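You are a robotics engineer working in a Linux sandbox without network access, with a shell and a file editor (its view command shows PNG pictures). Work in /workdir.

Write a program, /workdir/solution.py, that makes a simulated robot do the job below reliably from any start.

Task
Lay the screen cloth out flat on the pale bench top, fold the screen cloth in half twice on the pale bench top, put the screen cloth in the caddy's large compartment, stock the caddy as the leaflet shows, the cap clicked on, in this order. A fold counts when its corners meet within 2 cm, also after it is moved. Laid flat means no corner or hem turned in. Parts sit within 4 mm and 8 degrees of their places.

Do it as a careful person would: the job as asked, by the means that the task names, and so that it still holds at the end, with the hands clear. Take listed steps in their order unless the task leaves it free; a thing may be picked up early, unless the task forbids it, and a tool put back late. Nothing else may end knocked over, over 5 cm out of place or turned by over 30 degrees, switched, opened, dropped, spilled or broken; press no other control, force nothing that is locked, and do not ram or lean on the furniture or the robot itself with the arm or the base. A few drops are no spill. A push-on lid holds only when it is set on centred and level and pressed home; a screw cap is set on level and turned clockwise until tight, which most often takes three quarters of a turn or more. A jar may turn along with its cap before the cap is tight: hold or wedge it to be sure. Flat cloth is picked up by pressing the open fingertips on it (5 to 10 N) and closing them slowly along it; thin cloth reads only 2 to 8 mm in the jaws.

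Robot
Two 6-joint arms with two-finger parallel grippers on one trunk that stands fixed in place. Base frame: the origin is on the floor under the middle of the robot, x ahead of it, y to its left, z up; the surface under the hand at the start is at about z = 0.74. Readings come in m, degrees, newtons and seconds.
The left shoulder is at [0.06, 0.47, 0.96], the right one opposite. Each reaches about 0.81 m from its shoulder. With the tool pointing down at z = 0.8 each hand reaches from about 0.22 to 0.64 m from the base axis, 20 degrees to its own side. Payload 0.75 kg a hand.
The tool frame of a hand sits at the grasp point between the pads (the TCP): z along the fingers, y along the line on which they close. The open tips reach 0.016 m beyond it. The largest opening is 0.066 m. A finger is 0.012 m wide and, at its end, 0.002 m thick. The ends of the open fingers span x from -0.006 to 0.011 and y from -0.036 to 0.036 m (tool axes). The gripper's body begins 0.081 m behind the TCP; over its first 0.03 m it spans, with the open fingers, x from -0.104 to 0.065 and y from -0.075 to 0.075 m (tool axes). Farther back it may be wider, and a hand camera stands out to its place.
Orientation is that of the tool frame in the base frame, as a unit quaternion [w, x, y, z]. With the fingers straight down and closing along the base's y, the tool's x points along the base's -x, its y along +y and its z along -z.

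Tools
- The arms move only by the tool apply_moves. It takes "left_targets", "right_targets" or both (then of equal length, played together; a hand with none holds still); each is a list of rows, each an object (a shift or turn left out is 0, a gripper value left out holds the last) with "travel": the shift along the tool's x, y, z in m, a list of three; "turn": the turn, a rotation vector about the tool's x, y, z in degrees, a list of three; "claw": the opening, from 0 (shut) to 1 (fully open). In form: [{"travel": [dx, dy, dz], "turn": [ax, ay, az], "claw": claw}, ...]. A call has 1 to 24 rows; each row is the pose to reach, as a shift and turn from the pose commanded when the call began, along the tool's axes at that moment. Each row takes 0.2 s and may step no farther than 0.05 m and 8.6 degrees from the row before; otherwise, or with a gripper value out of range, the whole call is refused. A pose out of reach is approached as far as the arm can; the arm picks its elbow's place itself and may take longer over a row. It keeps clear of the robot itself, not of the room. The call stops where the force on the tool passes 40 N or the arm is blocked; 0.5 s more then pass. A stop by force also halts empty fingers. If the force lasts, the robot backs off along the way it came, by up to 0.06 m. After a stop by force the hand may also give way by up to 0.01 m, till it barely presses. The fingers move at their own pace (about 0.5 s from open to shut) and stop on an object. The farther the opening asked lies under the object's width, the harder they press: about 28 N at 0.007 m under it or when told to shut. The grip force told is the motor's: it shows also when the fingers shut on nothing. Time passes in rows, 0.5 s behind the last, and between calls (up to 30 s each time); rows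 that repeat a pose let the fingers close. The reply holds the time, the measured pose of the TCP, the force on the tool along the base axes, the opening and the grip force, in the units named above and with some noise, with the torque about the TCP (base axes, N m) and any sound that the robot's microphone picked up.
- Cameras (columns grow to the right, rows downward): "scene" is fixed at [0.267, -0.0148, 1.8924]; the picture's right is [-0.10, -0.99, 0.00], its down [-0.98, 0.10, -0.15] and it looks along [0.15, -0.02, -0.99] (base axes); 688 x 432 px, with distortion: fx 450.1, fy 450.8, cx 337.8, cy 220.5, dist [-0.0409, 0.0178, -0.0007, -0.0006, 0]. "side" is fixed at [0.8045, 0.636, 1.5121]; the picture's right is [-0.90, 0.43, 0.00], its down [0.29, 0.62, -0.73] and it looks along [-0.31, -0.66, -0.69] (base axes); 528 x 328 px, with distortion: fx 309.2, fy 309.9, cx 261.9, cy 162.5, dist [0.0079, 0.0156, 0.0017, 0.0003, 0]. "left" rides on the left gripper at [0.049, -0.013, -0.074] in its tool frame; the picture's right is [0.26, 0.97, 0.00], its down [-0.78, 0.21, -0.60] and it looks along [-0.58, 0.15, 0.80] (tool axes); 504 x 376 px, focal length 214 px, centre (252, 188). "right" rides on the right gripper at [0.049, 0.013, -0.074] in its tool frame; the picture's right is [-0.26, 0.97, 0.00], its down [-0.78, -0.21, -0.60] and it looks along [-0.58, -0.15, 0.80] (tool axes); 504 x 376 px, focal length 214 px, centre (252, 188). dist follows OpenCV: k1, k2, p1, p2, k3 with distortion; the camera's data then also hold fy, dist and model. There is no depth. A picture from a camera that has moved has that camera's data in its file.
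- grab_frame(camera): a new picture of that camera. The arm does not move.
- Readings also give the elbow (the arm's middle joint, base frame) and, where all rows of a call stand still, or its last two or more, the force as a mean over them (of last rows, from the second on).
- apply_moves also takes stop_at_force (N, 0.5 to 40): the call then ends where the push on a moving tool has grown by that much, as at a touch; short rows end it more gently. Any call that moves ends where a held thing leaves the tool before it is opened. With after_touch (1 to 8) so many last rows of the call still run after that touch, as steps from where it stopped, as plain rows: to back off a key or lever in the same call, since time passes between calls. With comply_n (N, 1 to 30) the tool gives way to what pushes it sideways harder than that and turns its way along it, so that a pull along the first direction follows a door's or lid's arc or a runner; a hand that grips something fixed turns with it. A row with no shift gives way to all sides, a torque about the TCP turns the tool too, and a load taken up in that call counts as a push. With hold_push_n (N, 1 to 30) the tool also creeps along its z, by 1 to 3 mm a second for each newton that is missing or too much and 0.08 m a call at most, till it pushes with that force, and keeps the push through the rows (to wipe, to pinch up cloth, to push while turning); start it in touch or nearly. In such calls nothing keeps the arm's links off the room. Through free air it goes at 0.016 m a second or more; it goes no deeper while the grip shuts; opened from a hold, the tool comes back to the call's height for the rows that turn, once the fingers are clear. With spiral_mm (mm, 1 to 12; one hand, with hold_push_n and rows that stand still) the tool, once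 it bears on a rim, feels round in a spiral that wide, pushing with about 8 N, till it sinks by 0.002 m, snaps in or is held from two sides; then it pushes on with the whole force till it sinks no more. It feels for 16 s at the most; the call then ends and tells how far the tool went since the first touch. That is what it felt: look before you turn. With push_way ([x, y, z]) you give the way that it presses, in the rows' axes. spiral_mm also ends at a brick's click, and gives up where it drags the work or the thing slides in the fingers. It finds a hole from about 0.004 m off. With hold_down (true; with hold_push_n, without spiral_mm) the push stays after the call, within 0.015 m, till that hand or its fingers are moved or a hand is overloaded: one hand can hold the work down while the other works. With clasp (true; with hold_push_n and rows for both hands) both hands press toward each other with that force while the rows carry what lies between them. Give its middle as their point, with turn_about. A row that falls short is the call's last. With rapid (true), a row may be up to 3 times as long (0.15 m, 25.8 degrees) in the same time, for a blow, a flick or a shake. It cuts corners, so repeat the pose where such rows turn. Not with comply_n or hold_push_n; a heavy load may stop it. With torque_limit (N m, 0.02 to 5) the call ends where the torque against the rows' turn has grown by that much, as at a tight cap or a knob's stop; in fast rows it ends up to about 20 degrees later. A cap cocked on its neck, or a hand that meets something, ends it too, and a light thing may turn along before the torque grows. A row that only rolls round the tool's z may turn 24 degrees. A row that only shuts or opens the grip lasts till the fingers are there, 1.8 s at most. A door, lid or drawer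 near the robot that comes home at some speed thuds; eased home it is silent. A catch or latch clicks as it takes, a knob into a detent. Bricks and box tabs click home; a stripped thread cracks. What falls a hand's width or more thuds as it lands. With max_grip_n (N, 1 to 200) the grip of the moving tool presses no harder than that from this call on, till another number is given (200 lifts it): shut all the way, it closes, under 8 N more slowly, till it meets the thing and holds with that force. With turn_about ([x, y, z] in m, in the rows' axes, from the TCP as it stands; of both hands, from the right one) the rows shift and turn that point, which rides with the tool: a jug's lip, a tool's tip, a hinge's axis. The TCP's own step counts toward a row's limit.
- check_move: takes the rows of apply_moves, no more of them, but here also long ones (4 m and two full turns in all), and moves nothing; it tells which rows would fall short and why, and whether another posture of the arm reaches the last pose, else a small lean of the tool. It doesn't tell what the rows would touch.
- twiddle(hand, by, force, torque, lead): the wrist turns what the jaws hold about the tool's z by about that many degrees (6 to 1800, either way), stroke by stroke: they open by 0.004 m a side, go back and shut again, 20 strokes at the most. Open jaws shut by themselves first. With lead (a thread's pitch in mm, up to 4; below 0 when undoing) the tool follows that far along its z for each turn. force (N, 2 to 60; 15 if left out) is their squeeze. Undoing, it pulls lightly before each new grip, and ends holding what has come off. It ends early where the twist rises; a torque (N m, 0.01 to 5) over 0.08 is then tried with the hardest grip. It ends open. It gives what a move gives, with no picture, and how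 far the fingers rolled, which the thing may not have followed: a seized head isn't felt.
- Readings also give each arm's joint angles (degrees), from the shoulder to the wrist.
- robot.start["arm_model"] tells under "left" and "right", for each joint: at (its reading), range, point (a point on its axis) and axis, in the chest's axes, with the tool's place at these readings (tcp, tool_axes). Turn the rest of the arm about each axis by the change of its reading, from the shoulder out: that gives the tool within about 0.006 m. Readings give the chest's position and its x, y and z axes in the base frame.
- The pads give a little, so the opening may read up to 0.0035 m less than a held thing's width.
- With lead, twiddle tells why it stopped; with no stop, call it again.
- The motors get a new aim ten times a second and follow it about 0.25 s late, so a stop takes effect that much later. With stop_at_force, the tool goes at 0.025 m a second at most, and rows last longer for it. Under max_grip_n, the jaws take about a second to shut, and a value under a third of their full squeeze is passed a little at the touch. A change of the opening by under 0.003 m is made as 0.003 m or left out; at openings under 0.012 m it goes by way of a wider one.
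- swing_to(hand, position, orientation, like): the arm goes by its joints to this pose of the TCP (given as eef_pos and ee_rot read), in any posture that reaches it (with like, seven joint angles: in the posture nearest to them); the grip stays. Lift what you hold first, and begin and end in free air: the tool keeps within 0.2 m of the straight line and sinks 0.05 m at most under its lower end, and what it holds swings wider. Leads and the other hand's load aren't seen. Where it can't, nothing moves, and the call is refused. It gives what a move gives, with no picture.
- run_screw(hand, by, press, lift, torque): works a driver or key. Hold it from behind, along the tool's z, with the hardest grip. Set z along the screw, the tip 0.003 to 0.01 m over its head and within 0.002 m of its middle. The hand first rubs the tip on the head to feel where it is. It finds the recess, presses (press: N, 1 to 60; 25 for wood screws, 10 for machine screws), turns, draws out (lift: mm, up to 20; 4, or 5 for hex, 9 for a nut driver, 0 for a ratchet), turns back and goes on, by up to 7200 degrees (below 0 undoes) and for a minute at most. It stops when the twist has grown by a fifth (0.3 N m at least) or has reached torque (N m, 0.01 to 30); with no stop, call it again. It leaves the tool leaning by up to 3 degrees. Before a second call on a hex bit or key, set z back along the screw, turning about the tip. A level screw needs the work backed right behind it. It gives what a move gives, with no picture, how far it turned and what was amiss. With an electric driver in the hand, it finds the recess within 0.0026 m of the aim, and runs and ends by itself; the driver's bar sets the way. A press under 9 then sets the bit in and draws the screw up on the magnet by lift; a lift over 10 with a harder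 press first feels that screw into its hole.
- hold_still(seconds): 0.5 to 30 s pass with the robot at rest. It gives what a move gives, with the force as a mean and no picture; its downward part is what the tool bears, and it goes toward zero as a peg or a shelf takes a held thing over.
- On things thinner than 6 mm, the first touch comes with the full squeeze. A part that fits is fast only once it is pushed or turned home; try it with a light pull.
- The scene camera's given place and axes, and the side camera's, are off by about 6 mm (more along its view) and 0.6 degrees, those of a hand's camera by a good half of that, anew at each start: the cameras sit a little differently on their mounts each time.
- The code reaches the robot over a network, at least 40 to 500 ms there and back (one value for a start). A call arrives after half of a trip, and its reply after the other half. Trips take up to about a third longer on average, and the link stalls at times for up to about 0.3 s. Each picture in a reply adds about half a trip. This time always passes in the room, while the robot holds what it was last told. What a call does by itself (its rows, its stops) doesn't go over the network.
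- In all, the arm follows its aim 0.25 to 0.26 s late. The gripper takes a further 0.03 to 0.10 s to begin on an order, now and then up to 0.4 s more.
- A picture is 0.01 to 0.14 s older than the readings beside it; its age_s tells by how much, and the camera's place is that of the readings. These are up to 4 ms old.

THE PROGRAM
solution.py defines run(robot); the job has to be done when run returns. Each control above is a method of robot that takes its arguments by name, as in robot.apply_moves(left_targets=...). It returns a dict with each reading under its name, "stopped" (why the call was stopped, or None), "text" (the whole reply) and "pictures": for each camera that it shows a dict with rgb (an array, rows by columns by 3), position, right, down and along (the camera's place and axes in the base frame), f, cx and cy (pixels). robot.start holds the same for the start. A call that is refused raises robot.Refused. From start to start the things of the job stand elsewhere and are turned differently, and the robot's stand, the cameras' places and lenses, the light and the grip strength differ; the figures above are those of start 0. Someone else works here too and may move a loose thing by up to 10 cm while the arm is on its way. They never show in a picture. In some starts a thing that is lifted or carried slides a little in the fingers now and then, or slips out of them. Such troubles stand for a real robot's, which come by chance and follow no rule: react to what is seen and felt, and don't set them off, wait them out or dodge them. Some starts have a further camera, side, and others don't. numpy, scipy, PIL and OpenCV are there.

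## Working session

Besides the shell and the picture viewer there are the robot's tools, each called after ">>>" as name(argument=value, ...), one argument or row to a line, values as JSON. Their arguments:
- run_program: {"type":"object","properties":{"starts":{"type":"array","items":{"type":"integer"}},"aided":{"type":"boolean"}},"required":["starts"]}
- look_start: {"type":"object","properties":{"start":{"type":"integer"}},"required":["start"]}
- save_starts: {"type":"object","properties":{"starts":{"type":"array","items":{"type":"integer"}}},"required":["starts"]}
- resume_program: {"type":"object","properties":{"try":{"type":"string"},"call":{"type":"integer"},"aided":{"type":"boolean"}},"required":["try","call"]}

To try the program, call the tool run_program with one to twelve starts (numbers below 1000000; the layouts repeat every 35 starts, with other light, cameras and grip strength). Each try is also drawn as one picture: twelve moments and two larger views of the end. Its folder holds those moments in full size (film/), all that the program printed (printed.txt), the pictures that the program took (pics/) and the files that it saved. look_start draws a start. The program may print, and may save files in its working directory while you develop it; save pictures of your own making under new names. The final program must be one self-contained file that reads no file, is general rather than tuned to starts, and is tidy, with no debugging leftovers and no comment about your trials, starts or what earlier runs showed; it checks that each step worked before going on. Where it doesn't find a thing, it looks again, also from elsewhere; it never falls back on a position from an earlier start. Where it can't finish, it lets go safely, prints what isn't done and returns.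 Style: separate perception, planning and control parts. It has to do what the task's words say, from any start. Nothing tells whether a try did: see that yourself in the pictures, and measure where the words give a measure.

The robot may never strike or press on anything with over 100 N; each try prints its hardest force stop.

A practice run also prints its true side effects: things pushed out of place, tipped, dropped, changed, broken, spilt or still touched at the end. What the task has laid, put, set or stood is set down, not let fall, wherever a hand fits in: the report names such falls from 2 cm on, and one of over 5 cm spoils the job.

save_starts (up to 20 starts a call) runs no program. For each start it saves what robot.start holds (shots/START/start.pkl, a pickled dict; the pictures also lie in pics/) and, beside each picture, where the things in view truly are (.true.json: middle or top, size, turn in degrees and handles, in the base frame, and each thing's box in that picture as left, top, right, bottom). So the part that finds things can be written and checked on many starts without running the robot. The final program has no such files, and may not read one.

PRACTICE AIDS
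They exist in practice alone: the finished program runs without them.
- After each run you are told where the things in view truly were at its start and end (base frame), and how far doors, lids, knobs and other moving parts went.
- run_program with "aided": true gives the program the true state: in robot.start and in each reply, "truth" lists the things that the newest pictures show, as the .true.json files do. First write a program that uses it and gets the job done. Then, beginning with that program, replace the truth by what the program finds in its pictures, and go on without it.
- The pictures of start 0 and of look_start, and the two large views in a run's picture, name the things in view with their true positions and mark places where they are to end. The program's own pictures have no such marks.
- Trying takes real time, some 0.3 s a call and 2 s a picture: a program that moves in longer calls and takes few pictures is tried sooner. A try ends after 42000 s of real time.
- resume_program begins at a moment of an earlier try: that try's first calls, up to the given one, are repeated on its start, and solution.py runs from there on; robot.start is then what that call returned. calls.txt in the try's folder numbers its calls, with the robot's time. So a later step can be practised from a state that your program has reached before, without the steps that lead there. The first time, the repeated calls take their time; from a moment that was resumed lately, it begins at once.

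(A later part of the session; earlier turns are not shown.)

```bash
cd /workdir; cat src/34_plan_folds.py src/64_fold_jobs.py
```

```text
# ======================================================================================
# Planning: folding the cloth and taking it to the caddy
#
# For each fold both hands lift the cloth by the ends of the line on which it is to
# fold, so that the halves hang side by side, and lay it down trailing.
# ======================================================================================

TUNE.update(drag=0.015, o1=0.04, way1=155, way2=-100, first=0.016, ridge=0.008, drag2=0.025)
FOLD_HANG, SPINE_HANG = 0.129, 0.122          # how far the cloth hangs below the fingertips in the first and the second fold
SPINE_LIFT = 0.02
SCOOP_WIDTHS = np.linspace(0.05, 0, 11)


def ways_about(best, ways):
    return {way: ((way - best) / 18) ** 2 for way in ways}


def plan_hang_and_lay(errors, bench, grips, lifted, trail, tilts=(0, 0)):
    """Paths that raise the cloth by two pinches, lifted so high already, and lay it down on a trail; and their heading."""
    key, twists = bar_between(grips, lifted)
    top = np.r_[key[:2], BENCH_Z + trail.steps[0][1] + 0.033, key[3:]]
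    rising = bar_paths(errors, [key, top], twists, tilts)
    if paths_clear(rising, bench.solids()) and (lay := plan_bar_lay(errors, bench, top, twists, trail, tilts)):
        return {side: rising[side] + lay[0][side] for side in SIDES}, lay[1]
    return None


def plan_first_fold(errors, bench):
    """Pinches at the two ends of a middle line of the flat cloth, paths that lay it down doubled, and their heading.
    It is laid aslant, so that both hands can get at the line of the second fold."""
    frame, options = bench.cloth.frame(), []
    middles = (frame + np.roll(frame, 1, 0)) / 2
    for ends in middles[[[0, 2], [2, 0], [1, 3], [3, 1]]]:
        along = unit(ends[1] - ends[0])
        spots = [Spot(end + 0.014 * way, heading(along), 0, TUNE['o1']) for end, way in zip(ends, (along, -along))]
        options += itertools.islice(pinch_pairs(errors, spots, bench.solids()), 4)
    trail = Trail(paying_out(FOLD_HANG, 0.01, TUNE['drag']), sheet_shape(HEM_GAP, 0.14, 0.025),
                  ways_about(TUNE['way1'], range(135, 181, 9)), (0.33, -0.08))
    for grips in sorted(options, key=lambda grips: sum(grip.cost for grip in grips.values())):
        if lay := plan_hang_and_lay(errors, bench, grips, 0.035, trail):
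            return grips, *lay
    return None


def spine_grips(errors, bench, ends):
    """The ways to hold a ridge by its ends, the first with the left hand, which leans away to make room; best first."""
    yaw, solids = heading(ends[1] - ends[0]), bench.solids()
    for left, roll, right in sorted(itertools.product(range(27, 46, 3), (0, 8, 16, 24), range(-12, 21, 4)), key=lambda angles: np.abs(angles) @ [1, 2, 0.7]):
        grips = {"left": Pinch(ends[0], yaw, left, PINCH_OPENING, roll=roll), "right": Pinch(ends[1], yaw, right, PINCH_OPENING)}
        holding = grips["right"].above(SPINE_LIFT)
        if (all(grip.possible(errors[side], solids) for side, grip in grips.items())
                and paths_apart({"left": [grips["left"].above(height) for height in (0, 0.03, 0.07, 0.11)], "right": [holding]}) > 0.012
                and transit({"left": stowed("left"), "right": holding}, {"left": grips["left"].hovering(errors["left"])}, 0.25)):
            yield grips


def plan_second_fold(errors, bench):
    """The right hand's grips from the middle of the first fold to the middle of the open side, the left hand's grip
    by the first fold, paths that lay the cloth down with its spine towards the caddy, and their heading."""
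    closed, opposite = (bench.cloth.side_facing(sign * bench.fold_faces)[0] for sign in (1, -1))
    inward = unit(opposite - closed)
    places = np.linspace(closed + TUNE['first'] * inward, opposite - 0.021 * inward, 5)
    trail = Trail(paying_out(SPINE_HANG, 0.01, TUNE['drag2']), sheet_shape(0.125, 0.135),
                  ways_about(TUNE['way2'], range(-131, -90, 8)), (bench.corner[0] + 0.18, -0.08))
    for grips in itertools.islice(spine_grips(errors, bench, (closed + 0.025 * inward, places[-1])), 0, 12, 3):
        if lay := plan_hang_and_lay(errors, bench, grips, SPINE_LIFT, trail, [grip.tilt for grip in grips.values()]):
            log('F2 plan', mm(closed), round(heading(inward)), [g.tilt for g in grips.values()], [mm(p[-1].tip[:2]) for p in lay[0].values()], lay[1], [round(float(p[-1].axes[2, 1]), 2) for p in lay[0].values()])  #D
            return [replace(grips["right"], place=place) for place in places], grips["left"], *lay
    return None


def slanted(place, height, way, roll):
    """The key for a hand that draws the cloth towards the heading way, rolled so that its fingers point back along it."""
    return [*place, BENCH_Z + height, way + 90, 0, -roll]


def plan_carry(errors, bench):
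    """The poses in which the closing fingers take the middle of the spine, the lower one sliding under it, and a path
    that draws the cloth over the caddy's wall into the compartment. It never hangs free, so its layers stay as they lie."""
    middle, inward = bench.cloth.side_facing(bench.fold_faces)
    spine, way, box = middle - bench.cloth.depth(middle)[0] * inward, heading(-inward), bench.compartment()
    for roll in (45, 40, 35, 30, 25):
        closing = [slanted(spine + (0.024 - out) * inward, max(0.003 + up, 0.007), way, roll)
                   for out, up in np.outer(SCOOP_WIDTHS / 2, direction(roll))]
        keys = [slanted(box.place((0, across)), height, box.yaw - 90, min(roll, most))
                for across, height, most in ((0.11, 0.06, 45), (-0.03, 0.055, 45), (-0.058, 0.02, 32))]
        paths = [hand_path(errors, rows) for rows in (closing, filled_in([closing[-1], slanted(spine, 0.05, way, roll), *keys]))]
        if all(paths_clear({errors.side: path}, bench.solids(), 0.002) for path in paths):
            log('carry plan', mm(spine), round(way), roll)  #D
            return paths
    return None


# ======================================================================================
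# The job: folding the cloth and putting it in the caddy
# ======================================================================================

def fold_once(rig, bench):
    grips, paths, way = needed(plan_first_fold(rig.errors, bench))
    pinch(rig, grips)
    follow(rig, paths)
    release(rig, SIDES)
    bench.fold_faces = direction(way)


def fold_again(rig, bench):
    steps, grip, paths, way = needed(plan_second_fold(rig.errors, bench))
    crease(rig, "right", steps)
    film(rig, "creased", ["scene", "side"])  #D
    rig.travel({"left": grip.hovering(rig.errors["left"])}, openings={"left": grip.opening})
    rig.move("left", grip.above(0.035))
    take_ridge(rig, "left", grip)
    film(rig, "both", ["left", "side"])  #D
    follow(rig, paths)
    film(rig, "laid", ["side"])  #D
    release(rig, SIDES)
    bench.fold_faces = direction(way)


def put_in_caddy(rig, bench):
    closing, path = needed(plan_carry(rig.errors["right"], bench))
    scoop(rig, "right", closing)
    follow(rig, {"right": path})
    slip_out(rig, "right")
    bench.fold_faces = direction(bench.caddy.yaw - 90)


def lies_in_caddy(bench):
    return lies_folded(bench.cloth, 2) and bench.compartment().beside(bench.cloth.points).max() < 0.004


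CLOTH_STEPS = [     # what is to be done, how, and what shows that it is done
    ("lay the cloth out flat", lay_flat, lambda bench: lies_flat(bench.cloth)),
    ("fold it in half", fold_once, lambda bench: lies_folded(bench.cloth, 1)),
    ("fold it in half again", fold_again, lambda bench: lies_folded(bench.cloth, 2) and lies_clear(bench)),
    ("put it in the caddy", put_in_caddy, lies_in_caddy)]


def put_cloth_away(rig, bench, done):
    """Go through the steps on the cloth, noting them in a list. A step that fails is tried again
    if the cloth still lies as before; otherwise the work on the cloth begins anew."""
    look_at_cloth(rig, bench)
    failures = in_a_row = 0
    while len(done) < len(CLOTH_STEPS):
        name, step, shows = CLOTH_STEPS[len(done)]
        try:
            step(rig, bench)
            look_at_cloth(rig, bench)
            log('STEP', name, shows(bench), mm(bench.cloth.box()))  #D
            if not shows(bench):
                raise Mishap("the cloth does not lie as it should")
            done.append(name)
            in_a_row = 0
            stage_hook(rig, bench, len(done))  #D
        except Mishap as mishap:
            log('MISHAP', name, mishap)  #D
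            put_down_anyhow(rig, bench)
            look_at_cloth(rig, bench)
            failures, in_a_row = failures + 1, in_a_row + 1
            if failures > 9:
                raise Trouble(mishap)
            if done and (in_a_row > 2 or not CLOTH_STEPS[len(done) - 1][2](bench)):
                done.clear()
```

```bash
cd /workdir; cat src/51_cloth_skills.py; cat dev/t10.py
```

```text
# ======================================================================================
# Control: pinching, stretching and laying the cloth
# ======================================================================================

CLOTH_HELD = 0.0009               # shut fingers read less than this when they are empty
FOUR_LAYERS = 0.0024              # and more than this with a ridge of the doubled cloth between them
LET_GO = 0.032                    # at a smaller opening the cloth clings to the fingers


def follow(rig, paths, **options):
    """Follow paths with hands that hold the cloth."""
    stopped = rig.play(paths, **options)["stopped"]
    if stopped or any(rig.arms[side].width < CLOTH_HELD for side in paths):
        raise Mishap(f"the cloth is not in the fingers, or the hand was stopped: {stopped}")


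def close_slowly(rig, grips):
    """Shut the fingers over rows that all but stand still, so that they move at the rows' pace."""
    rows = max(8, round(max(grip.opening for grip in grips.values()) / 0.0055))
    rig.play({side: [rig.arms[side].goal.shifted(UP * 0.0002 * (row % 2)) for row in range(rows + 3)] for side in grips},
             {side: np.linspace(grip.opening, 0, rows + 1)[1:] for side, grip in grips.items()})


def check_hold(rig, sides, least=CLOTH_HELD):
    log('hold', [rig.arms[side].width for side in sides])  #D
    if any(rig.arms[side].width < least for side in sides):
        raise Mishap("the fingers have not caught the cloth")


def bear_down(rig, sides, force):
    """Let the hands creep down till they press on the bench with that force."""
    return rig.play({side: [rig.arms[side].goal] * 5 for side in sides}, hold_push_n=force)


def lift_off(rig, sides, height=0.035, opening=None):
    """Lift the hands from the bench; having crept, they need their commanded poses made known again."""
    goals = {side: rig.arms[side].goal.shifted(UP * height) for side in sides}
    rig.play({side: straight(rig.arms[side].goal, goal.shifted(-UP * 0.01), count=3) for side, goal in goals.items()},
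             opening and {side: opening for side in sides})
    for side, goal in goals.items():
        rig.swing(side, goal)


def come_down(rig, grips, heights=(0.012, 0.007, 0.003, 0.001)):
    """Bring the hands over the places of some pinches, and down till they all but touch."""
    rig.travel({side: grip.hovering(rig.arms[side].errors) for side, grip in grips.items()}, openings={side: grip.opening for side, grip in grips.items()})
    stopped = rig.glide({side: grip.above(0.018) for side, grip in grips.items()}, 0.2, max_grip_n=200)["stopped"]
    if stopped or any(length(rig.arms[side].pose.tip - rig.arms[side].goal.tip) > 0.012 for side in grips):
        raise Mishap("a hand met something on its way to the cloth")
    rig.play({side: [grip.above(height) for height in heights] for side, grip in grips.items()})


def pinch(rig, grips, force=6.0, lift=0.035):
    """Press the open fingertips on the cloth, close them slowly, and lift a little.
    A hand that has missed the cloth before may have touched it with one finger only: it is rolled a little, each way in turn."""
    come_down(rig, {side: replace(grip, roll=(0, 2.5, -2.5)[rig.arms[side].misses % 3]) for side, grip in grips.items()})
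    bear_down(rig, grips, force + 3 * any(rig.arms[side].misses for side in grips))
    close_slowly(rig, grips)
    log('pinched', {side: (mm(grip.place), round(grip.yaw), grip.tilt, rig.arms[side].width, mm(rig.arms[side].pose.tip - grip.above(0).tip), round(float(rig.arms[side].force[2])), rig.arms[side].misses) for side, grip in grips.items()})  #D
    arms = [rig.arms[side] for side in grips]
    for arm in arms:
        arm.misses = arm.misses + 1 if arm.width < CLOTH_HELD else 0
    if any(arm.misses for arm in arms):
        lift_off(rig, grips, lift, LET_GO)
        raise Mishap("the fingers have not caught the cloth")
    lift_off(rig, grips, lift)
    check_hold(rig, grips)


def take_ridge(rig, side, grip):
    """Close the fingers, which are over it already, on a ridge that stands up from the cloth, and lift it a little."""
    rig.move(side, grip.above(TUNE['ridge'] + grip.opening / 2 * np.sin(np.radians(grip.roll))), speed=0.06)
    close_slowly(rig, {side: grip})
    rig.move(side, grip.above(SPINE_LIFT), speed=0.06)
    log('ridge', side, rig.arms[side].width, mm(rig.arms[side].pose.tip - rig.arms[side].goal.tip))  #D


def crease(rig, side, grips):
    """Pinch the doubled cloth at its fold, where both layers rise, and work that ridge across it grip by grip.
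    If the first pinch has the upper layer only, it is made again nearer to the fold."""
    pinch(rig, {side: replace(grips[0], opening=0.05)}, 4.0, SPINE_LIFT)
    again = [replace(grips[0], place=grips[0].place - 0.008 * direction(grips[0].yaw))] * (rig.arms[side].width < FOUR_LAYERS)
    for grip in again + grips[1:]:
        rig.grip({side: grip.opening})
        take_ridge(rig, side, grip)
        check_hold(rig, [side], FOUR_LAYERS)


def scoop(rig, side, poses):
    """Take the folded cloth by its spine with a slanted hand, going through these poses as the fingers close."""
    rig.travel({side: poses[0].shifted(UP * 0.14)}, openings={side: SCOOP_WIDTHS[0]})
    rig.move(side, poses[0].shifted(UP * 0.017))
    rig.play({side: [poses[0].shifted(UP * height) for height in (0.009, 0.004, 0.001, 0)] + poses + poses[-1:] * 2},
             {side: np.r_[[SCOOP_WIDTHS[0]] * 4, SCOOP_WIDTHS]})
    check_hold(rig, [side], FOUR_LAYERS)


def stretch(rig, key, twists):
    """Draw the hands apart till the cloth between them is taut; give the bar's key then."""
    gap = lambda: length(rig.arms["left"].pose.tip - rig.arms["right"].pose.tip)
    while key[4] < 0.42:
        wider = key + [0, 0, 0, 0, 0.014]
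        paths = bar_paths(rig.errors, [key, wider], twists)
        if paths is None:
            break
        follow(rig, paths)
        key = wider
        if key[4] - gap() > 0.006:
            break
    log('taut', mm(gap()), mm(key[4]), [rig.arms[side].width for side in SIDES])  #D
    return np.r_[key[:4], gap() - TUNE['slack']]


def sweep(rig, goals, opening=0.0):
    """Press the fingertips down and take them along the bench to their goals, opening evenly on the way; then lift them."""
    shares = np.r_[[0.0] * 5, eased(12), 1.0]
    rig.play({side: [rig.arms[side].goal] * 5 + straight(rig.arms[side].goal, goal, count=12) for side, goal in goals.items()},
             {side: rig.arms[side].opening * (1 - shares) + opening * shares for side in goals}, hold_push_n=TUNE['press'])
    log('swept', {s: (a.width, mm(a.goal.tip[:2]), mm(a.pose.tip - a.goal.tip), a.force.round().tolist()) for s, a in rig.arms.items() if s in goals})  #D
    film(rig, 'swept', goals)  #D
    lift_off(rig, goals)


def draw_along(rig, presses, shifts):
    """Press on the cloth at two places and shift them: apart, to take out the pleats between, or both the same way."""
    come_down(rig, presses)
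    sweep(rig, {side: rig.arms[side].goal.shifted(np.r_[shift, 0]) for side, shift in shifts.items()})


def stroke(rig, side, start, end):
    come_down(rig, {side: start})
    film(rig, 'stroke', [side])  #D
    sweep(rig, {side: end.above(0.001)}, end.opening)


def release(rig, sides):
    """Let go of the cloth and lift the hands clear of it; give the places where they were."""
    places = np.array([rig.arms[side].pose.tip[:2] for side in sides])
    if any(rig.arms[side].opening < LET_GO for side in sides):
        rig.grip({side: LET_GO for side in sides}, rows=2)
    rig.glide({side: rig.arms[side].goal.shifted(UP * 0.05) for side in sides}, speed=0.12)
    return places


def slip_out(rig, side):
    """Let go with a slanted hand: draw the lower finger out from under the cloth before lifting."""
    rig.grip({side: LET_GO}, rows=2)
    out = rig.arms[side].goal.shifted(-0.05 * rig.arms[side].goal.axes[:, 2])
    rig.move(side, out, out.shifted(UP * (SAFE_Z - out.tip[2])))


def put_down_anyhow(rig, bench):
    """After a mishap, lower whatever of the cloth is still held on to the bench and let go."""
    for side in SIDES:
        if not rig.arms[side].in_step:
            rig.resume(side)
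    held = [side for side in SIDES if rig.arms[side].opening < 0.01 and rig.arms[side].width > CLOTH_HELD]
    if len(held) == 1 and rig.arms[held[0]].pose.tip[2] > SAFE_Z:
        arm = rig.arms[held[0]]
        rig.stow(*(side for side in SIDES if side not in held))
        rig.travel({arm.side: over_work_area(arm.errors, bench, arm.pose.tip[2])})
        rig.move(arm.side, over_work_area(arm.errors, bench, BENCH_Z + 0.05))
    elif held:
        rig.glide({side: rig.arms[side].goal.shifted(UP * min(BENCH_Z + 0.05 - rig.arms[side].goal.tip[2], 0)) for side in held})
    rig.grip({side: 0.05 for side in SIDES}, rows=2)
import re
class Enough(Exception): pass
FILM+=['creased','both','laid']
ORDER=[None]
def peek(rig):
    rig.robot.grab_frame(camera='right'); return tc()*1000
def trace(rig,tag,order,way,sides=SIDES):
    C=peek(rig)
    tip=np.mean([rig.arms[s].pose.tip for s in sides],0)*1000; b=-direction(way); rt=np.array([b[1],-b[0]]); I=lambda a:np.round(a).astype(int)
    log('TR',tag,'u',I((C[order,:2]-tip[:2])@b),'v',I((C[order,:2]-tip[:2])@rt),'z',I(C[order,2]-740),'tipz %.0f'%(tip[2]-740),'max %.0f'%length(C[:,None]-C[None]).max(),'top %.0f'%(1000*TRUTH['screen cloth']['top_z']-740),'w',[rig.arms[s].width for s in SIDES])
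def bar_way(rig): return heading(rig.arms['right'].pose.tip-rig.arms['left'].pose.tip)-90
_follow=follow
def traced(tag,order,sides):
    def f(rig,paths):
        global follow
        follow=_follow; trace(rig,tag+' start',order,bar_way(rig),sides)
        z=[p.tip[2] for p in paths['left']]; k=int(np.argmax(np.array(z)>max(z)-1e-4))+1
        _follow(rig,{s:p[:k]+p[k-1:k]*2 for s,p in paths.items()}); trace(rig,tag+' hang',order,bar_way(rig),sides)
        if tag=='F2': film(rig,'both',['side'])
        _follow(rig,{s:p[k:] for s,p in paths.items()}); trace(rig,tag+' laid',order,bar_way(rig),sides)
    return f
def f1(rig,bench):
    global follow
    grips=needed(plan_first_fold(rig.errors,bench))[0]; key,tw=bar_between(grips); F=tc()
    r=np.argsort(F[:,:2]@direction(key[3])); f=lambda i:F[i,:2]@direction(key[3]+90); o=sorted(r[:2],key=f)+sorted(r[2:],key=f)   # Lb Lt Rb Rt
    ORDER[0]=[o[3],o[2],o[0],o[1]]; follow=traced('F1',o,SIDES)
    try: fold_once(rig,bench)
    finally: follow=_follow
def f2(rig,bench):
    global follow
    follow=traced('F2',ORDER[0],['right'])
    try: fold_again(rig,bench)
    finally: follow=_follow
def q(k):
    def g(bench):
        layers(bench,ORDER[0]); log('WOULD',OLD[k][2](bench)); return True
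    return g
OLD=list(CLOTH_STEPS)
CLOTH_STEPS[1]=(OLD[1][0],f1,OLD[1][2]); CLOTH_STEPS[2]=(OLD[2][0],f2,q(2)); CLOTH_STEPS[3]=(OLD[3][0],OLD[3][1],q(3))
_spread=spread_once
def spread_once(rig,*a):
    if rig.reply['t']>950: raise Enough()
    return _spread(rig,*a)
_handle=handle
def handle(rig,*a):
    if rig.reply['t']>1150: raise Enough()
    return _handle(rig,*a)
def run(robot):
    rig=begin(robot)
    try:
        bench=find_bench(rig,get_ready(rig)); checkpoint(rig,'ready')
        for part in PARTS: search(rig,bench,part)
        put_cloth_away(rig,bench,[]); stock_caddy(rig,bench); log('ALL STOCKED')
    except Exception: log(traceback.format_exc())
    log('real',time.time()-T0)
```

```bash
cd /workdir; cat dev/dbg.py dev/z.py; ls runs | tail -20; ls runs/055_start20
```

```text
import pickle, time, os, traceback
from PIL import Image
np.set_printoptions(precision=4, suppress=True, linewidth=250)
T0=time.time(); NP=[0]; RIG=[None]; TRUTH={}
def mm(a): return np.round(1000*np.asarray(a,float),1).tolist()
def log(*a):
    r=RIG[0]
    with open('log.txt','a') as f: print('[%d t%.0f]'%(r.robot.n,r.reply['t']) if r else '',*a,file=f)
def thing(rig,name): return TRUTH.get(name)
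def true_part(rig,part):
    t=TRUTH.get(part.name)
    return 'TRUE(%s foot %.1f tilt %s%s)'%(mm(t['centre'][:2]),1000*t['foot_top_z'][0],t['tilt'],'' if t['n']==rig.robot.n else ' old') if t else 'TRUE?'
def shot(view,tag,pieces=(),k=1):
    im=np.ascontiguousarray(np.clip(view.rgb,0,255).astype(np.uint8))
    for P,c in pieces: cv2.polylines(im,[cv2.convexHull((view.project(P).clip(-2000,2000)*16).astype(np.int32))],True,(255,0,255),1,cv2.LINE_AA,4)
    Image.fromarray(im).save('s%03d_%s.jpg'%(RIG[0].robot.n,tag),quality=92)
def pack(v): return dict(rgb=np.clip(v.rgb+0.5,0,255).astype(np.uint8),place=v.pose.place,axes=v.pose.axes,focal=v.focal,centre=v.centre,dist=v.distortion,hidden=v.hidden)
def state(rig):
    return dict(scene=(rig.scene_pose.place,rig.scene_pose.axes),arms={s:dict(e=a.errors.values,cmd=(a.command.place,a.command.axes),aim=a.aim,way=a.way,trim=a.trim,opening=a.opening) for s,a in rig.arms.items()})
def load_state(rig,name):
    d=pickle.load(open(name,'rb')); rig.scene_pose=Pose(*d['scene'])
    for s,a in rig.arms.items():
        v=d['arms'][s]; a.errors.values=v['e']; a.command=Pose(*v['cmd']); a.aim=v['aim']; a.way=v['way']; a.trim=v['trim']; a.opening=v['opening']; a.in_step=True
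    rig.robot.n=d['n']; return d
class Counted:
    def __init__(s,robot,base=0): s._r=robot; s.n=base; s.start=robot.start; s.Refused=robot.Refused; s.note(robot.start)
    def note(s,r):
        for t in r.get('truth') or []: TRUTH[t['name']]={**t,'n':s.n}
    def __getattr__(s,k):
        f=getattr(s._r,k)
        def g(**kw):
            r=f(**kw); s.n+=1; s.note(r); L=r['text'].split('\n'); i=[j for j,l in enumerate(L) if l.startswith('chest axes')]
            note=[l for l in L[i[0]+1:] if not l.startswith('stops so far')] if i else []
            if note or r.get('stopped'): log('NOTE',k,' | '.join(note)[:400],'STOPPED',r.get('stopped'),{a:b for a,b in r.items() if 'sound' in a or 'hear' in a})
            return r
        return g
def begin(robot,path=None):
    rig=RIG[0]=Rig(Counted(robot))
    if path: rig.extra=load_state(rig,'/workdir/runs/'+path)
    return rig
def checkpoint(rig,name,**extra):
    rig.take(rig.robot.hold_still(seconds=0.5))
    pickle.dump({**state(rig),'n':rig.robot.n,**extra},open(name+'.pkl','wb')); log('CHECKPOINT',name,'real %.0f'%(time.time()-T0))
def top_view(view,marks=(),lo=(0.2,-0.6),hi=(0.75,0.5),cell=0.0015,outline=None):
    g=Grid(np.array(lo),np.array(hi),cell); im=np.clip(cv2.remap(view.rgb.astype(np.float32),g.pixels(view),None,cv2.INTER_CUBIC),0,255).astype(np.uint8)
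    if outline is not None: cv2.polylines(im,[(g.index(outline.points)[:,::-1]*16).astype(np.int32)],True,(0,0,255),1,cv2.LINE_AA,4)
    for k,m in enumerate(marks):
        p=tuple(int(v) for v in g.index(np.array(m))[::-1]); cv2.circle(im,p,3,(255,0,0),1); cv2.putText(im,str(k),(p[0]+4,p[1]-4),0,.4,(255,0,0),1)
    return im
def top(rig,tag,view=None,extra=(),**kw):
    view=view or rig.look('scene'); c=TRUTH.get('screen cloth') or {}
    Image.fromarray(top_view(view,list(c.get('own_corners',[]))+list(extra),**kw)).save('s%03d_%s_top.jpg'%(rig.robot.n,tag),quality=92)
    return view
def keep(view,tag,h=None):
    rig=RIG[0]; d=dict(view=pack(view),truth={k:v for k,v in TRUTH.items()},n=rig.robot.n)
    if h is not None:
        hand=h.arm.pose; g=h.held.carried(h.grip,hand)
        d.update(part=h.part.name,side=h.side,hand=(hand.place,hand.axes),guess=(g.foot,g.axis),width=h.arm.width,seated=[p.name for p in h.bench.seated],caddy=(h.bench.caddy.middle,h.bench.caddy.yaw))
    pickle.dump(d,open('k%03d_%s.pkl'%(rig.robot.n,tag),'wb'))
def tc():
    t=TRUTH.get('screen cloth'); return np.array(t['own_corners'])
def clog(tag):
    t=TRUTH.get('screen cloth')
    if t: C=tc(); log(tag,'corners',np.round(C*1000).astype(int).tolist(),'gaps',np.round(1000*length(C[:,None]-C[None])[np.triu_indices(4,1)]).astype(int).tolist(),'open',t['lies_open'],'top',t['top_z'],'' if t['n']==RIG[0].robot.n else 'old')
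def csnap(scene,bench,tag,extra=()):
    rig=RIG[0]; o=bench.cloth; clog(tag)
    if o is None: return
    l,b=o.sides(); log(tag,'area %.3f'%(o.area/CLOTH_SIDE**2),'sides',mm(l),'bulge',mm(b),'miss',mm(-o.depth(o.full_corners())),'FLAT' if lies_flat(o) else '')
    top(rig,tag,scene,lo=bench.place(-0.02,1.04),hi=bench.place(0.46,0.08),cell=0.0016)
    pickle.dump(dict(view=pack(scene),outline=o.points,truth=dict(TRUTH),held=np.array(extra),corner=bench.corner,tray=(bench.tray.middle,bench.tray.yaw),caddy=(bench.caddy.middle,bench.caddy.yaw)),open('c%03d_%s.pkl'%(rig.robot.n,tag),'wb'))
FILM=[]
def film(rig,tag,cams):
    if tag in FILM:
        for c in cams:
            try: shot(rig.look(c),tag+'_'+c[0])
            except rig.robot.Refused: pass
        clog(tag)
def rejoin(robot,path,n):
    rig=begin(robot,path); rig.robot.n=n
    for s in SIDES: rig.arms[s].lost_command(); rig.arms[s].opening=rig.arms[s].width; rig.resume(s)
    return rig
SNAPS=itertools.count()
def stage_hook(rig,bench,k): checkpoint(rig,'st%d_%d'%(k,rig.robot.n+1),faces=bench.fold_faces)
def layers(bench,order):
    C=tc()*1000; m,inw=bench.cloth.side_facing(bench.fold_faces); m=m*1000; rt=np.array([inw[1],-inw[0]])
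    log('LAYERS u',np.round((C[order,:2]-m)@inw).astype(int),'v',np.round((C[order,:2]-m)@rt).astype(int),'z',np.round(C[order,2]-740).astype(int),'max %.0f'%length(C[:,None]-C[None]).max(),'top',TRUTH['screen cloth']['top_z'],'share %.2f'%(4*bench.cloth.share),mm(bench.cloth.box()))
def layer_order():
    C=tc(); r=np.argsort(C[:,1]); R=sorted(r[:2],key=lambda i:C[i,2]); L=sorted(r[2:],key=lambda i:C[i,2]); return [R[1],R[0],L[0],L[1]]
# z.py cols file... : c*.pkl -> zoomed top view round the cloth with true corners; jpg as is
from a23 import *
from PIL import Image
import os
def zoomed(f,half=float(os.environ.get("H",0.17))):
    cell=half/189
    b,V,d=loadc(f); m=b.cloth.middle; g=Grid(m-half,m+half,cell)
    im=np.clip(cv2.remap(V.rgb.astype(np.float32),g.pixels(V,BENCH_Z+0.005),None,cv2.INTER_CUBIC),0,255).astype(np.uint8)
    for k,c in enumerate(d['truth'].get('screen cloth',{}).get('own_corners',[])):
        p=tuple(int(v) for v in g.index(np.array(c))[::-1]); cv2.circle(im,p,3,(255,0,0),1); cv2.putText(im,str(k),(p[0]+4,p[1]-4+10*(k%2)),0,.4,(255,0,0),1)
    return im
cols=int(sys.argv[1]); ims=[]
for pat in sys.argv[2:]:
    for f in sorted(glob.glob('/workdir/runs/'+pat)):
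        im=zoomed(f) if f.endswith('.pkl') else np.array(Image.open(f).convert('RGB'))
        s=min(376/im.shape[0],504/im.shape[1]); im=cv2.resize(im,None,fx=s,fy=s,interpolation=cv2.INTER_AREA)
        cv2.putText(im,'/'.join(f.split('/')[-2:])[:-4],(3,12),0,.42,(0,0,255),1); ims.append(im)
rows=[]
for i in range(0,len(ims),cols):
    rows.append(np.hstack([np.pad(x,((0,378-x.shape[0]),(0,2),(0,0))) for x in ims[i:i+cols]]))
W=max(r.shape[1] for r in rows); os.makedirs('/workdir/view',exist_ok=True)
Image.fromarray(np.vstack([np.pad(r,((0,0),(0,W-r.shape[1]),(0,0))) for r in rows])).save('/workdir/view/a.png')
054_start19
054_start22
054_start24
054_start29
054_start3
054_start33
054_start4
054_start7
055_start0
055_start11
055_start13
055_start15
055_start16
055_start18
055_start2
055_start20
055_start24
055_start5
055_start8
055_start9
c094_f0.pkl
c117_f1.pkl
c137_f2.pkl
c150_f3.pkl
c162_f4.pkl
c174_f5.pkl
c186_f6.pkl
c188_f7.pkl
c209_f8.pkl
c257_f9.pkl
c267_f10.pkl
calls.txt
film
film.png
k055_held.pkl
k057_held.pkl
k059_held.pkl
k079_held.pkl
k081_held.pkl
k083_held.pkl
k276_held.pkl
k278_held.pkl
k280_held.pkl
k297_held.pkl
k299_held.pkl
k301_held.pkl
k333_held.pkl
k336_held.pkl
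k338_held.pkl
k356_held.pkl
k360_held.pkl
k363_held.pkl
k404_held.pkl
k407_held.pkl
k409_held.pkl
k416_held.pkl
k418_held.pkl
k425_held.pkl
k427_held.pkl
k447_held.pkl
k449_held.pkl
k451_held.pkl
k471_held.pkl
k473_held.pkl
k476_held.pkl
k478_held.pkl
k498_held.pkl
k500_held.pkl
k502_held.pkl
k521_held.pkl
k524_held.pkl
k526_held.pkl
log.txt
pics
printed.txt
ready.pkl
s055_held.jpg
s057_held.jpg
s059_held.jpg
s079_held.jpg
s081_held.jpg
s083_held.jpg
s094_f0_top.jpg
s117_f1_top.jpg
s137_f2_top.jpg
s150_f3_top.jpg
s162_f4_top.jpg
s174_f5_top.jpg
s186_f6_top.jpg
s188_f7_top.jpg
s209_f8_top.jpg
s235_creased_s.jpg
s236_creased_s.jpg
s242_both_l.jpg
s243_both_s.jpg
s247_both_s.jpg
s250_laid_s.jpg
s257_f9_top.jpg
s267_f10_top.jpg
s276_held.jpg
s278_held.jpg
s280_held.jpg
s297_held.jpg
s299_held.jpg
s299_socket.jpg
s301_held.jpg
s309_seat.jpg
s333_held.jpg
s336_held.jpg
s338_held.jpg
s356_held.jpg
s360_bottle.jpg
s360_held.jpg
s363_held.jpg
s371_seat.jpg
s404_held.jpg
s407_held.jpg
s407_socket.jpg
s409_held.jpg
s416_held.jpg
s416_socket.jpg
s418_held.jpg
s425_held.jpg
s425_socket.jpg
s427_held.jpg
s435_seat.jpg
s447_held.jpg
s449_held.jpg
s451_held.jpg
s471_held.jpg
s473_held.jpg
s476_held.jpg
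s476_socket.jpg
s478_held.jpg
s486_seat.jpg
s498_held.jpg
s500_held.jpg
s502_held.jpg
s521_held.jpg
s524_held.jpg
s524_socket.jpg
s526_held.jpg
s534_seat.jpg
s536_seat.jpg
s538_seat.jpg
s540_seat.jpg
s542_seat.jpg
solution.py
st1_189.pkl
st2_210.pkl
st3_258.pkl
st4_268.pkl
```

```bash
cd /workdir; cat src/33_plan_cloth.py src/63_cloth_jobs.py
```

```text
# ======================================================================================
# Planning: spreading the cloth
# ======================================================================================

TUNE = dict(inset=0.023, side=0.013, press=3.0, slack=0.002, deep=0.052, opening=0.045, dside=0.018, back=0.7, extra=0.02)
HEM_GAP = CLOTH_SIDE - 0.024      # between two pinches at the ends of a hem
TOWARDS = {180 + turn: (turn / 25) ** 2 for turn in range(-40, 41, 10)}
AWAY = {turn: (turn / 25) ** 2 for turn in range(-40, 41, 10)}


def tip_spot(cloth, tip, ridge, slack, inset=0.027):
    return Spot(cloth.points[tip] - inset * cloth.outward(tip), ridge, slack)


def hem_spots(cloth, tips):
    """Spots by two tips. At a square corner the pinch lies close to the side, clear of the hem between them."""
    ends = cloth.points[list(tips)]
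    full = np.array([cloth.full_corner(tip) for tip in tips])
    ends = np.where(length(full - ends)[:, None] < 0.009, (full + ends) / 2, ends)
    along = unit(ends[1] - ends[0])
    inward = np.array([-along[1], along[0]]) * np.sign(np.cross(np.r_[along, 0], np.r_[cloth.middle - ends[0], 0])[2])
    spots = []
    for tip, end, way in zip(tips, ends, (along, -along)):
        spot, square = tip_spot(cloth, tip, heading(along), 75), end + TUNE['side'] * way + TUNE['inset'] * inward
        spots.append(replace(spot, place=square) if cloth.depth(square)[0] > 0.009 else spot)
    return spots


def tip_doubt(cloth, tip):
    """What speaks against a tip of the outline being one of the cloth's corners."""
    near, far = cloth.angles(0.018)[tip], cloth.angles(0.045)[tip]
    return (max(near - 105, 0) / 18) ** 2 + (max(far - 100, 0) / 22) ** 2


def tip_pairs(cloth, last_held):
    """Pairs of tips with what speaks against them: the ends of a hem are best, opposite corners next."""
    pairs = []
    for tips in itertools.combinations(cloth.tips()[:8], 2):
        ends = cloth.points[list(tips)]
        span = length(ends[1] - ends[0])
        hem = ((span - 0.287) / (0.022 if span > 0.287 else 0.04)) ** 2 + min((cloth.bulge(*tips) / 0.025) ** 2, 2.5)
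        diagonal = 3.5 + ((span - 0.4) / 0.07) ** 2 + 10 * (cloth.share > 0.62)
        held = (cdist(ends, last_held) < 0.06).any(1).sum()
        pairs.append((min(hem, diagonal) + sum(tip_doubt(cloth, tip) for tip in tips) + (0, 0.5, 8)[held], tips))
    return sorted(pairs, key=lambda pair: pair[0])


def plan_two_hands(errors, bench, last_held):
    """The best two pinches for stretching the cloth; or None."""
    cloth, solids = bench.cloth, bench.solids()
    best = (7.0 if cloth.share < 0.35 else 10.0 if cloth.share < 0.62 else 14.0, None)
    for cost, tips in tip_pairs(cloth, last_held):
        for order in (tips, tips[::-1]) if cost < best[0] else ():
            for grips in itertools.islice(pinch_pairs(errors, hem_spots(cloth, order), solids), 6):
                total = cost + 0.3 * sum(grip.cost for grip in grips.values())
                if total < best[0] and paths_clear(raising_bar(errors, bench, grips)[0], solids):
                    best = total, grips
    log('pairs', [(round(float(c), 1), mm(cloth.points[t[0]]), mm(cloth.points[t[1]])) for c, t in tip_pairs(cloth, last_held)[:3]], 'best %.1f' % best[0])  #D
    return best[1]


def raising_bar(errors, bench, grips):
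    """Paths that lift the cloth by two pinches and bring it before the robot, and the bar's key there."""
    key, twists = bar_between(grips, 0.035)
    top = np.array([bench.corner[0] / 2 + 0.31, bench.work_area().middle[1] / 2 + 0.05, BENCH_Z + 0.34, -90, key[4]])
    halfway = np.r_[0.6 * key[:2] + 0.2 * (bench.cloth.middle + top[:2]), BENCH_Z + 0.2, key[3:]]
    return bar_paths(errors, [key, halfway, top], twists), top


def plan_bar_lay(errors, bench, key, twists, trail, tilts=(0, 0)):
    """Paths that take a cloth that hangs from two hands down to the bench, and their heading; None if there are none."""
    best = np.inf, None
    for cost, end, way in trail.sites(bench, SIDES, key[4])[:30]:
        keys = trail.keys(end, way, wrap(way, 180) - 90, key[4])
        over = np.r_[keys[0, :2], max(keys[0, 2], min(key[2], keys[0, 2] + 0.03)), keys[0, 3:]]
        last = bar_paths(errors, keys[[-1, -1]], twists, tilts) if cost < best[0] else None
        cost += sum((path[-1].axes[2, 1] / 0.08) ** 2 for path in last.values()) if last else np.inf
        if cost < best[0] and paths_clear(paths := bar_paths(errors, [key, over, *keys], twists, tilts), bench.solids()):
            best = cost, (paths, way)
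            log('site', mm(end), way, 'cost %.1f' % cost)  #D
    return best[1]


def whole_hems(cloth, last_held):
    """The ends of the stretches of outline that look like whole hems, with what speaks against each; best first."""
    if cloth.share > 0.7:
        frame = cloth.frame()
        hems = [(frame[[k - 1, k]], 0.0) for k in range(4)]
    else:
        hems = [(cloth.points[list(tips)], 1 + sum(tip_doubt(cloth, tip) for tip in tips))
                for tips in itertools.combinations(cloth.tips()[:8], 2)]
    rated = []
    for ends, doubt in hems:
        doubt += ((length(ends[1] - ends[0]) - 0.29) / 0.015) ** 2 + ((np.minimum(cloth.depth(ends), 0) / 0.02) ** 2).sum()
        doubt += (abs(cloth.depth(np.linspace(*ends, 9)[2:-2])).max() / 0.012) ** 2
        rated.append((doubt + 3.0 * (cdist(ends, last_held) < 0.09).any(1).all(), ends))
    return sorted(rated, key=lambda hem: hem[0])


def deep_spots(cloth, ends, tries):
    """Spots by the two sides, so far inside a hem that a flap of cloth is left beyond the fingers."""
    along = unit(ends[1] - ends[0])
    inward = unit(cloth.middle - ends[0] - along * (along @ (cloth.middle - ends[0])))
    spots = []
    for end, way in zip(ends, (along, -along)):
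        places = end + (TUNE['deep'] + 0.003 * tries) * inward + np.arange(-0.02, 0.06, 0.002)[:, None] * way
        inside = np.min([cloth.depth(places + off * inward) for off in (-0.02, 0, 0.02)], axis=0) > TUNE['dside'] - 0.003 + 0.004 * tries
        spots += [Spot(place, heading(along), 15, TUNE['opening']) for place in places[inside][:1]]
    return spots


def plan_deep_hold(errors, bench, last_held, tries):
    """Pinches well inside a hem that lies out whole; or None."""
    best, solids = (5.0, None), bench.solids()
    for doubt, ends in whole_hems(bench.cloth, last_held):
        spots = deep_spots(bench.cloth, ends, tries) if doubt < best[0] else []
        for order in (spots, spots[::-1]) if len(spots) == 2 else ():
            for grips in itertools.islice(pinch_pairs(errors, order, solids), 6):
                cost = doubt + 0.5 * sum(grip.cost for grip in grips.values())
                if cost < best[0] and paths_clear(raising_bar(errors, bench, grips)[0], solids):
                    best = cost, grips
    log('hems', [(round(float(c), 1), mm(e.mean(0))) for c, e in whole_hems(bench.cloth, last_held)[:4]], 'best %.1f' % best[0])  #D
    return best[1]


def presses_at(errors, bench, rim, inward, shift):
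    """The ways for shut fingers to press on the cloth just inside a point of its rim and shift it, best first."""
    places = rim + np.arange(0.02, 0.1, 0.004)[:, None] * inward
    found, solids = [], bench.solids()
    for place in places[bench.cloth.depth(places) > 0.017][:7:3]:
        for turn in (0, -40, 40, -80, 80) if len(found) < 3 else ():
            yaw = heading(place - SHOULDER[errors.side][:2]) + turn
            tilt = max(level_tilt(errors.side, at_height(at, BENCH_Z - 0.005), yaw) for at in (place, place + shift))
            options = (Pinch(place, yaw, tilt + more, 0.0, ((tilt + more) / 30) ** 2 + (length(place - rim) / 0.04) ** 2 + (turn / 200) ** 2)
                       for more in (0, 15, -15))
            found += itertools.islice((press for press in options if press.possible(errors, solids)
                                       and replace(press, place=place + shift).possible(errors, solids)), 1)
    return sorted(found, key=lambda press: press.cost)


def plan_draw(errors, bench, options):
    """The best of some options (cost, two points of the rim, the ways in from them, their shifts): its points,
    and the hands' presses and shifts; or None."""
    best = np.inf, None
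    for (cost, *ends), order in itertools.product(sorted(options, key=lambda option: option[0]), (1, -1)):
        ways = [presses_at(errors[side], bench, *end) if cost < best[0] else [] for side, *end in zip(SIDES[::order], *ends)]
        for pair in itertools.product(*ways):
            total, presses = cost + pair[0].cost + pair[1].cost, dict(zip(SIDES[::order], pair))
            if total < best[0] and both_fit(errors, presses):
                best = total, (ends[0], presses, dict(zip(SIDES[::order], ends[2])))
    return best[1]


def slack_lines(cloth):
    """Lines across the cloth that are too short, each with its lack. A pull along the weave cannot do harm,
    but a diagonal must not be drawn longer than the weave allows, or it rises in a ridge."""
    frame, weave = cloth.frame(), cloth.weave()
    spans = length(weave[:, :, 1] - weave[:, :, 0])
    diagonal = length(np.minimum(spans.max(1), CLOTH_SIDE - 0.002))
    lines = [(ends, CLOTH_SIDE - span) for ends, span in zip(weave.reshape(-1, 2, 2), spans.flat) if span < CLOTH_SIDE - 0.009]
    return lines + [(ends, min(lack, 0.06)) for ends in (frame[::2], frame[1::2]) if (lack := diagonal - length(ends[1] - ends[0])) > 0.006]


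def plan_pull(errors, bench, in_vain):
    """How to pull the cloth taut along a slack line, unless such a line has been pulled in vain; or None."""
    options = []
    for (ends, lack), share in itertools.product(slack_lines(bench.cloth), (0.5, 0.3, 0.7, 0.1, 0.9)):
        inward = unit(ends[::-1] - ends)
        shifts = -inward * (lack * np.array([[share], [1 - share]]) + TUNE['extra'] / 2)
        cramped = ((np.maximum(0.02 - room_at(bench, ends + shifts), 0) / 0.015) ** 2).sum()
        if all(abs(inward[0] @ unit(other[1] - other[0])) < 0.9 for other in in_vain):
            options.append((cramped + abs(share - 0.5) - lack / 0.008, ends, inward, shifts))
    log('slack', [(mm(e.mean(0)), round(float(heading(e[1] - e[0]))), round(1000 * l)) for e, l in slack_lines(bench.cloth)])  #D
    return plan_draw(errors, bench, options)


def plan_stroke(errors, bench, corner):
    """How one finger pins the cloth inside a turned-up corner while the other sweeps out over it:
    the hand, and its grips at the start and at the end; or None."""
    outward, solids, options = unit(corner - bench.cloth.middle), bench.solids(), []
    width = min(0.02 - 2 * bench.cloth.depth(corner)[0], FULL_OPENING - 0.004)
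    for side in SIDES:
        for end in pinches(errors[side], Spot(corner - (width / 2 - 0.002) * outward, heading(outward) + 90, 15, width + 0.004), solids):
            end = end.dipping(heading(-outward), 3)
            start = replace(end, place=end.place - (end.opening - 0.006) / 2 * outward, opening=0.006)
            options += [(side, start, end)] if start.possible(errors[side], solids) else []
    return min(options, key=lambda option: option[2].cost, default=None)


def plan_slide(errors, bench):
    """How to draw a flat cloth by its leading hem to where it has more room; or None."""
    frame, options = bench.cloth.frame(), []
    room = lambda shift: min(room_at(bench, bench.cloth.points + shift).min(), 0.015)
    for k, turn, way in itertools.product(range(4), (-45, 0, 45), (0.015, 0.03, 0.045)):
        corners = frame[[k - 1, k]]
        ahead = direction(heading(corners.mean(0) - bench.cloth.middle) + turn)
        if room(way * ahead) > room(0) + 0.005:
            options.append(((0.015 - room(way * ahead)) / 0.002 + abs(turn) / 45 + way / 0.03,
                            corners, unit(bench.cloth.middle - corners), np.array([(way + 0.008) * ahead] * 2)))
    return plan_draw(errors, bench, options)


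def sheet_shape(gap, hang, ahead=0.035):
    """The outline of a cloth that trails behind a bar: a triangle behind a long bar, else a rectangle."""
    half = gap / 2 + 0.012
    back = 0.03 if gap > 0.33 else half
    return [(ahead, half), (-hang, back), (-hang, -back), (ahead, -half)]


def inner_spots(bench):
    """Spots well inside a cloth whose tips no hand can get at; they may lie in the caddy or on the tray."""
    cloth = bench.cloth
    places = np.vstack([cloth.middle, (cloth.middle + cloth.points[::len(cloth.points) // 6]) / 2])
    return [Spot(place, 0, 90, 0.045, BENCH_Z + 2 * LINING * (bench.floor_at(place) > BENCH_Z))
            for place in places[(cloth.depth(places) > 0.015) & (bench.floor_at(places) > 0)]]


def plan_one_hand(errors, bench, last_held, tries):
    """A pinch at a tip, and a path that lets the cloth hang from it and lays it out as a strip; or None."""
    cloth, solids, options = bench.cloth, bench.solids(), []
    tips = cloth.tips(widest=170)
    for tip, side in itertools.product(tips[:8], SIDES):
        spot = tip_spot(cloth, tip, heading(cloth.outward(tip)) + 90, 90, 0.025 + 0.006 * min(tries, 3))
        held_before = len(last_held) and length(last_held - spot.place).min() < 0.04
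        merit = length(cloth.points[tip] - cloth.middle) / 0.05 - tip_doubt(cloth, tip) - 3 * held_before
        options += [(0.3 * grip.cost - merit, side, grip) for grip in pinches(errors[side], spot, solids)[:3]]
    for spot, side in itertools.product(inner_spots(bench) if not options else (), SIDES):
        options += [(grip.cost, side, grip) for grip in pinches(errors[side], spot, solids)[:1]]
    hang = 0.385
    for _, side, grip in sorted(options, key=lambda option: option[0]):
        trail = Trail(paying_out(hang, 0.012), [(0.02, 0), (-0.25, 0.07), (-hang, 0), (-0.25, -0.07)],
                      {-MIRROR[side] * way: ((way - 70) / 25) ** 2 for way in range(30, 101, 10)})
        for _, end, way in trail.sites(bench, [side])[:12]:
            top = at_height(cloth.middle, BENCH_Z + hang + 0.13)
            yaw = heading(end - SHOULDER[side][:2]) if abs(wrap(grip.yaw - heading(top - SHOULDER[side]))) < 100 else grip.yaw
            keys = trail.keys(end, way, yaw, 0)
            rising = [grip.key(0.035), [*(grip.place + top[:2]) / 2, BENCH_Z + 0.17, grip.yaw, 0], [*top, yaw, 0],
                      [*(keys[0, :2] + top[:2]) / 2, top[2] - 0.02, yaw, 0]]
            paths = {side: hand_path(errors[side], filled_in([*rising, *keys]))}
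            if paths_clear(paths, solids):
                log('strip', side, mm(grip.place), round(grip.yaw), grip.tilt, mm(end), way)  #D
                return {side: grip}, paths
    return None


# ======================================================================================
# The job: the cloth
# ======================================================================================

def hang_up(rig, bench, grips):
    """Lift the cloth by two pinches and pull it taut. Give the bar's key, the hands' twists and the ways to lay it down:
    it has to trail on the side of the hands on which it lay, or else the hem between them would be turned in."""
    paths, key = raising_bar(rig.errors, bench, grips)
    start, twists = bar_between(grips)
    beyond = (bench.cloth.middle - start[:2]) @ direction(start[3] + 90)
    pinch(rig, grips)
    follow(rig, paths)
    key = stretch(rig, key, twists)
    clog('hang')  #D
    return key, twists, TOWARDS if key[4] < 0.33 and beyond > 0 else AWAY


def needed(plan):
    if plan is None:
        raise Mishap("the hands have no way to do that with the cloth")
    return plan


def stretch_and_lay(rig, bench, grips):
    """Hang the cloth up by two tips and lay it down; give the places where it was let go."""
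    key, twists, ways = hang_up(rig, bench, grips)
    hang = 0.26 if abs(key[4] - HEM_GAP) < 0.03 else 0.21 if key[4] > 0.33 else 0.29
    follow(rig, needed(plan_bar_lay(rig.errors, bench, key, twists, Trail(paying_out(hang), sheet_shape(key[4], hang), ways)))[0])
    log('DID shallow', 'towards' if ways is TOWARDS else 'away', 'gap %.0f' % (1000 * key[4]))  #D
    return release(rig, SIDES)


def lay_smoothly(rig, bench, grips, last_held, turn_over):
    """Hang the cloth up by two pinches well inside a hem, and lay it down so that the flap beyond them falls outwards;
    or lay it down the other way, on its face."""
    hidden = np.clip(CLOTH_SIDE * (1 - bench.cloth.share), 0, 0.05)
    held_before = (cdist([grip.place for grip in grips.values()], last_held) < 0.09).any(1).all()
    flap, hang = TUNE['deep'] - TUNE['opening'] / 2 + (0.6 if held_before else 0.15) * hidden, CLOTH_SIDE - TUNE['deep'] - TUNE['opening'] / 2
    key, twists, ways = hang_up(rig, bench, grips)
    if turn_over:
        trail = Trail(paying_out(hang), sheet_shape(key[4], hang), AWAY if ways is TOWARDS else TOWARDS)
    else:
        steps = np.subtract(paying_out(hang, flap + 0.017) + [(0, flap + 0.008)], [TUNE['back'] * flap, 0])
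        trail = Trail([*steps, (0, 0.008)], sheet_shape(key[4], hang + 0.01, flap + 0.05), ways)
    follow(rig, needed(plan_bar_lay(rig.errors, bench, key, twists, trail))[0])
    log('DID', 'Flip' if turn_over else 'deep', 'towards' if ways is TOWARDS else 'away', 'gap %.0f flap %.0f' % (1000 * key[4], 1000 * flap))  #D
    return release(rig, SIDES)


def hang_and_lay(rig, grips, paths):
    pinch(rig, grips)
    follow(rig, paths)
    log('DID strip')  #D
    return release(rig, list(grips))


def pull_out_pleats(rig, bench):
    """Pull the cloth taut along its slack lines. A line that does not give ends in a hem that is turned in."""
    in_vain = []
    for _ in range(6):
        before = bench.cloth
        if before.share < 0.55 or not (pull := plan_pull(rig.errors, bench, in_vain)):
            return
        draw_along(rig, *pull[1:])
        log('DID pull', mm(pull[0]))  #D
        look_at_cloth(rig, bench)
        along = unit(pull[0][1] - pull[0][0])
        if bench.cloth.spread(along) < before.spread(along) + 0.0006:
            in_vain.append(pull[0])


def stroke_corners(rig, bench):
    """Stroke each corner that falls short by a little outwards."""
    stroked = [bench.cloth.middle]
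    while bench.cloth.share > 0.93:
        corners = bench.cloth.full_corners()
        lacks = -bench.cloth.depth(corners)
        corners = corners[(lacks > 0.0065) & (lacks < 0.026) & (cdist(corners, stroked).min(1) > 0.1)]
        if not len(corners):
            return
        stroked.append(corners[0])
        if plan := plan_stroke(rig.errors, bench, corners[0]):
            stroke(rig, *plan)
            log('DID k', mm(corners[0]))  #D
            look_at_cloth(rig, bench)


def smooth(rig, bench):
    """Mend what can be mended without lifting the cloth."""
    pull_out_pleats(rig, bench)
    slide_clear(rig, bench)
    stroke_corners(rig, bench)


def slide_clear(rig, bench):
    """Draw a cloth that is all but flat off the bench's edge and off the things beside it."""
    for _ in range(2):
        if bench.cloth.share > 0.9 and not lies_clear(bench) and (slide := plan_slide(rig.errors, bench)):
            draw_along(rig, *slide[1:])
            log('DID slide')  #D
            look_at_cloth(rig, bench)


def lies_clear(bench):
    return room_at(bench, bench.cloth.points).min() > 0.001


def look_at_cloth(rig, bench):
    """See how the cloth lies. If it is not on the bench it may cling to a hand: open each over the bench and look again."""
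    clear_room(rig, bench)
    for side in SIDES:
        if bench.cloth is None:
            rig.fetch(side, over_work_area(rig.arms[side].errors, bench, SAFE_Z + 0.15), rig.arms[side].opening)
            rig.move(side, over_work_area(rig.arms[side].errors, bench, BENCH_Z + 0.07))
            rig.grip({side: FULL_OPENING})
            clear_room(rig, bench)
    if bench.cloth is None:
        raise Trouble("the cloth cannot be found")
    csnap(bench.scene, bench, 'f%d' % next(SNAPS))  #D


def spread_once(rig, bench, last_held, tries, turn_over):
    """Lift the cloth and lay it down again, in the best way that it offers; give the places where it was let go."""
    if grips := plan_deep_hold(rig.errors, bench, last_held, tries):
        last_held = lay_smoothly(rig, bench, grips, last_held, turn_over)
        look_at_cloth(rig, bench)
        if not turn_over:
            smooth(rig, bench)
        return last_held
    if grips := plan_two_hands(rig.errors, bench, last_held):
        last_held = stretch_and_lay(rig, bench, grips)
    elif plan := plan_one_hand(rig.errors, bench, last_held, tries):
        last_held = hang_and_lay(rig, *plan)
    else:
        raise Trouble("no hand can get at the cloth")
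    look_at_cloth(rig, bench)
    if bench.cloth.share > 0.88 and bench.cloth.depth(bench.cloth.frame()).min() > -0.011:
        smooth(rig, bench)
    return last_held


def lay_flat(rig, bench, attempts=30):
    """Work on the cloth till it lies flat where the hands can fold it. If it is all but flat twice,
    a corner is tucked under: then it is turned over, so that the corner can be stroked out."""
    last_held, mishaps, near_misses = np.zeros((0, 2)), 0, 0
    if bench.cloth.share > 0.8:
        smooth(rig, bench)
    for _ in range(attempts):
        if lies_flat(bench.cloth) and lies_clear(bench) and plan_first_fold(rig.errors, bench):
            return
        try:
            last_held, mishaps = spread_once(rig, bench, last_held, mishaps, near_misses == 2), 0
            near_misses = near_misses % 2 + (bench.cloth.share > 0.92 and not lies_flat(bench.cloth))
        except Mishap as mishap:
            log('MISHAP', mishap)  #D
            mishaps += 1
            if mishaps > 2:
                last_held = np.array([arm.pose.tip[:2] for arm in rig.arms.values()])
            put_down_anyhow(rig, bench)
            look_at_cloth(rig, bench)
    if not lies_flat(bench.cloth):
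        raise Trouble("the cloth could not be laid out flat")
```

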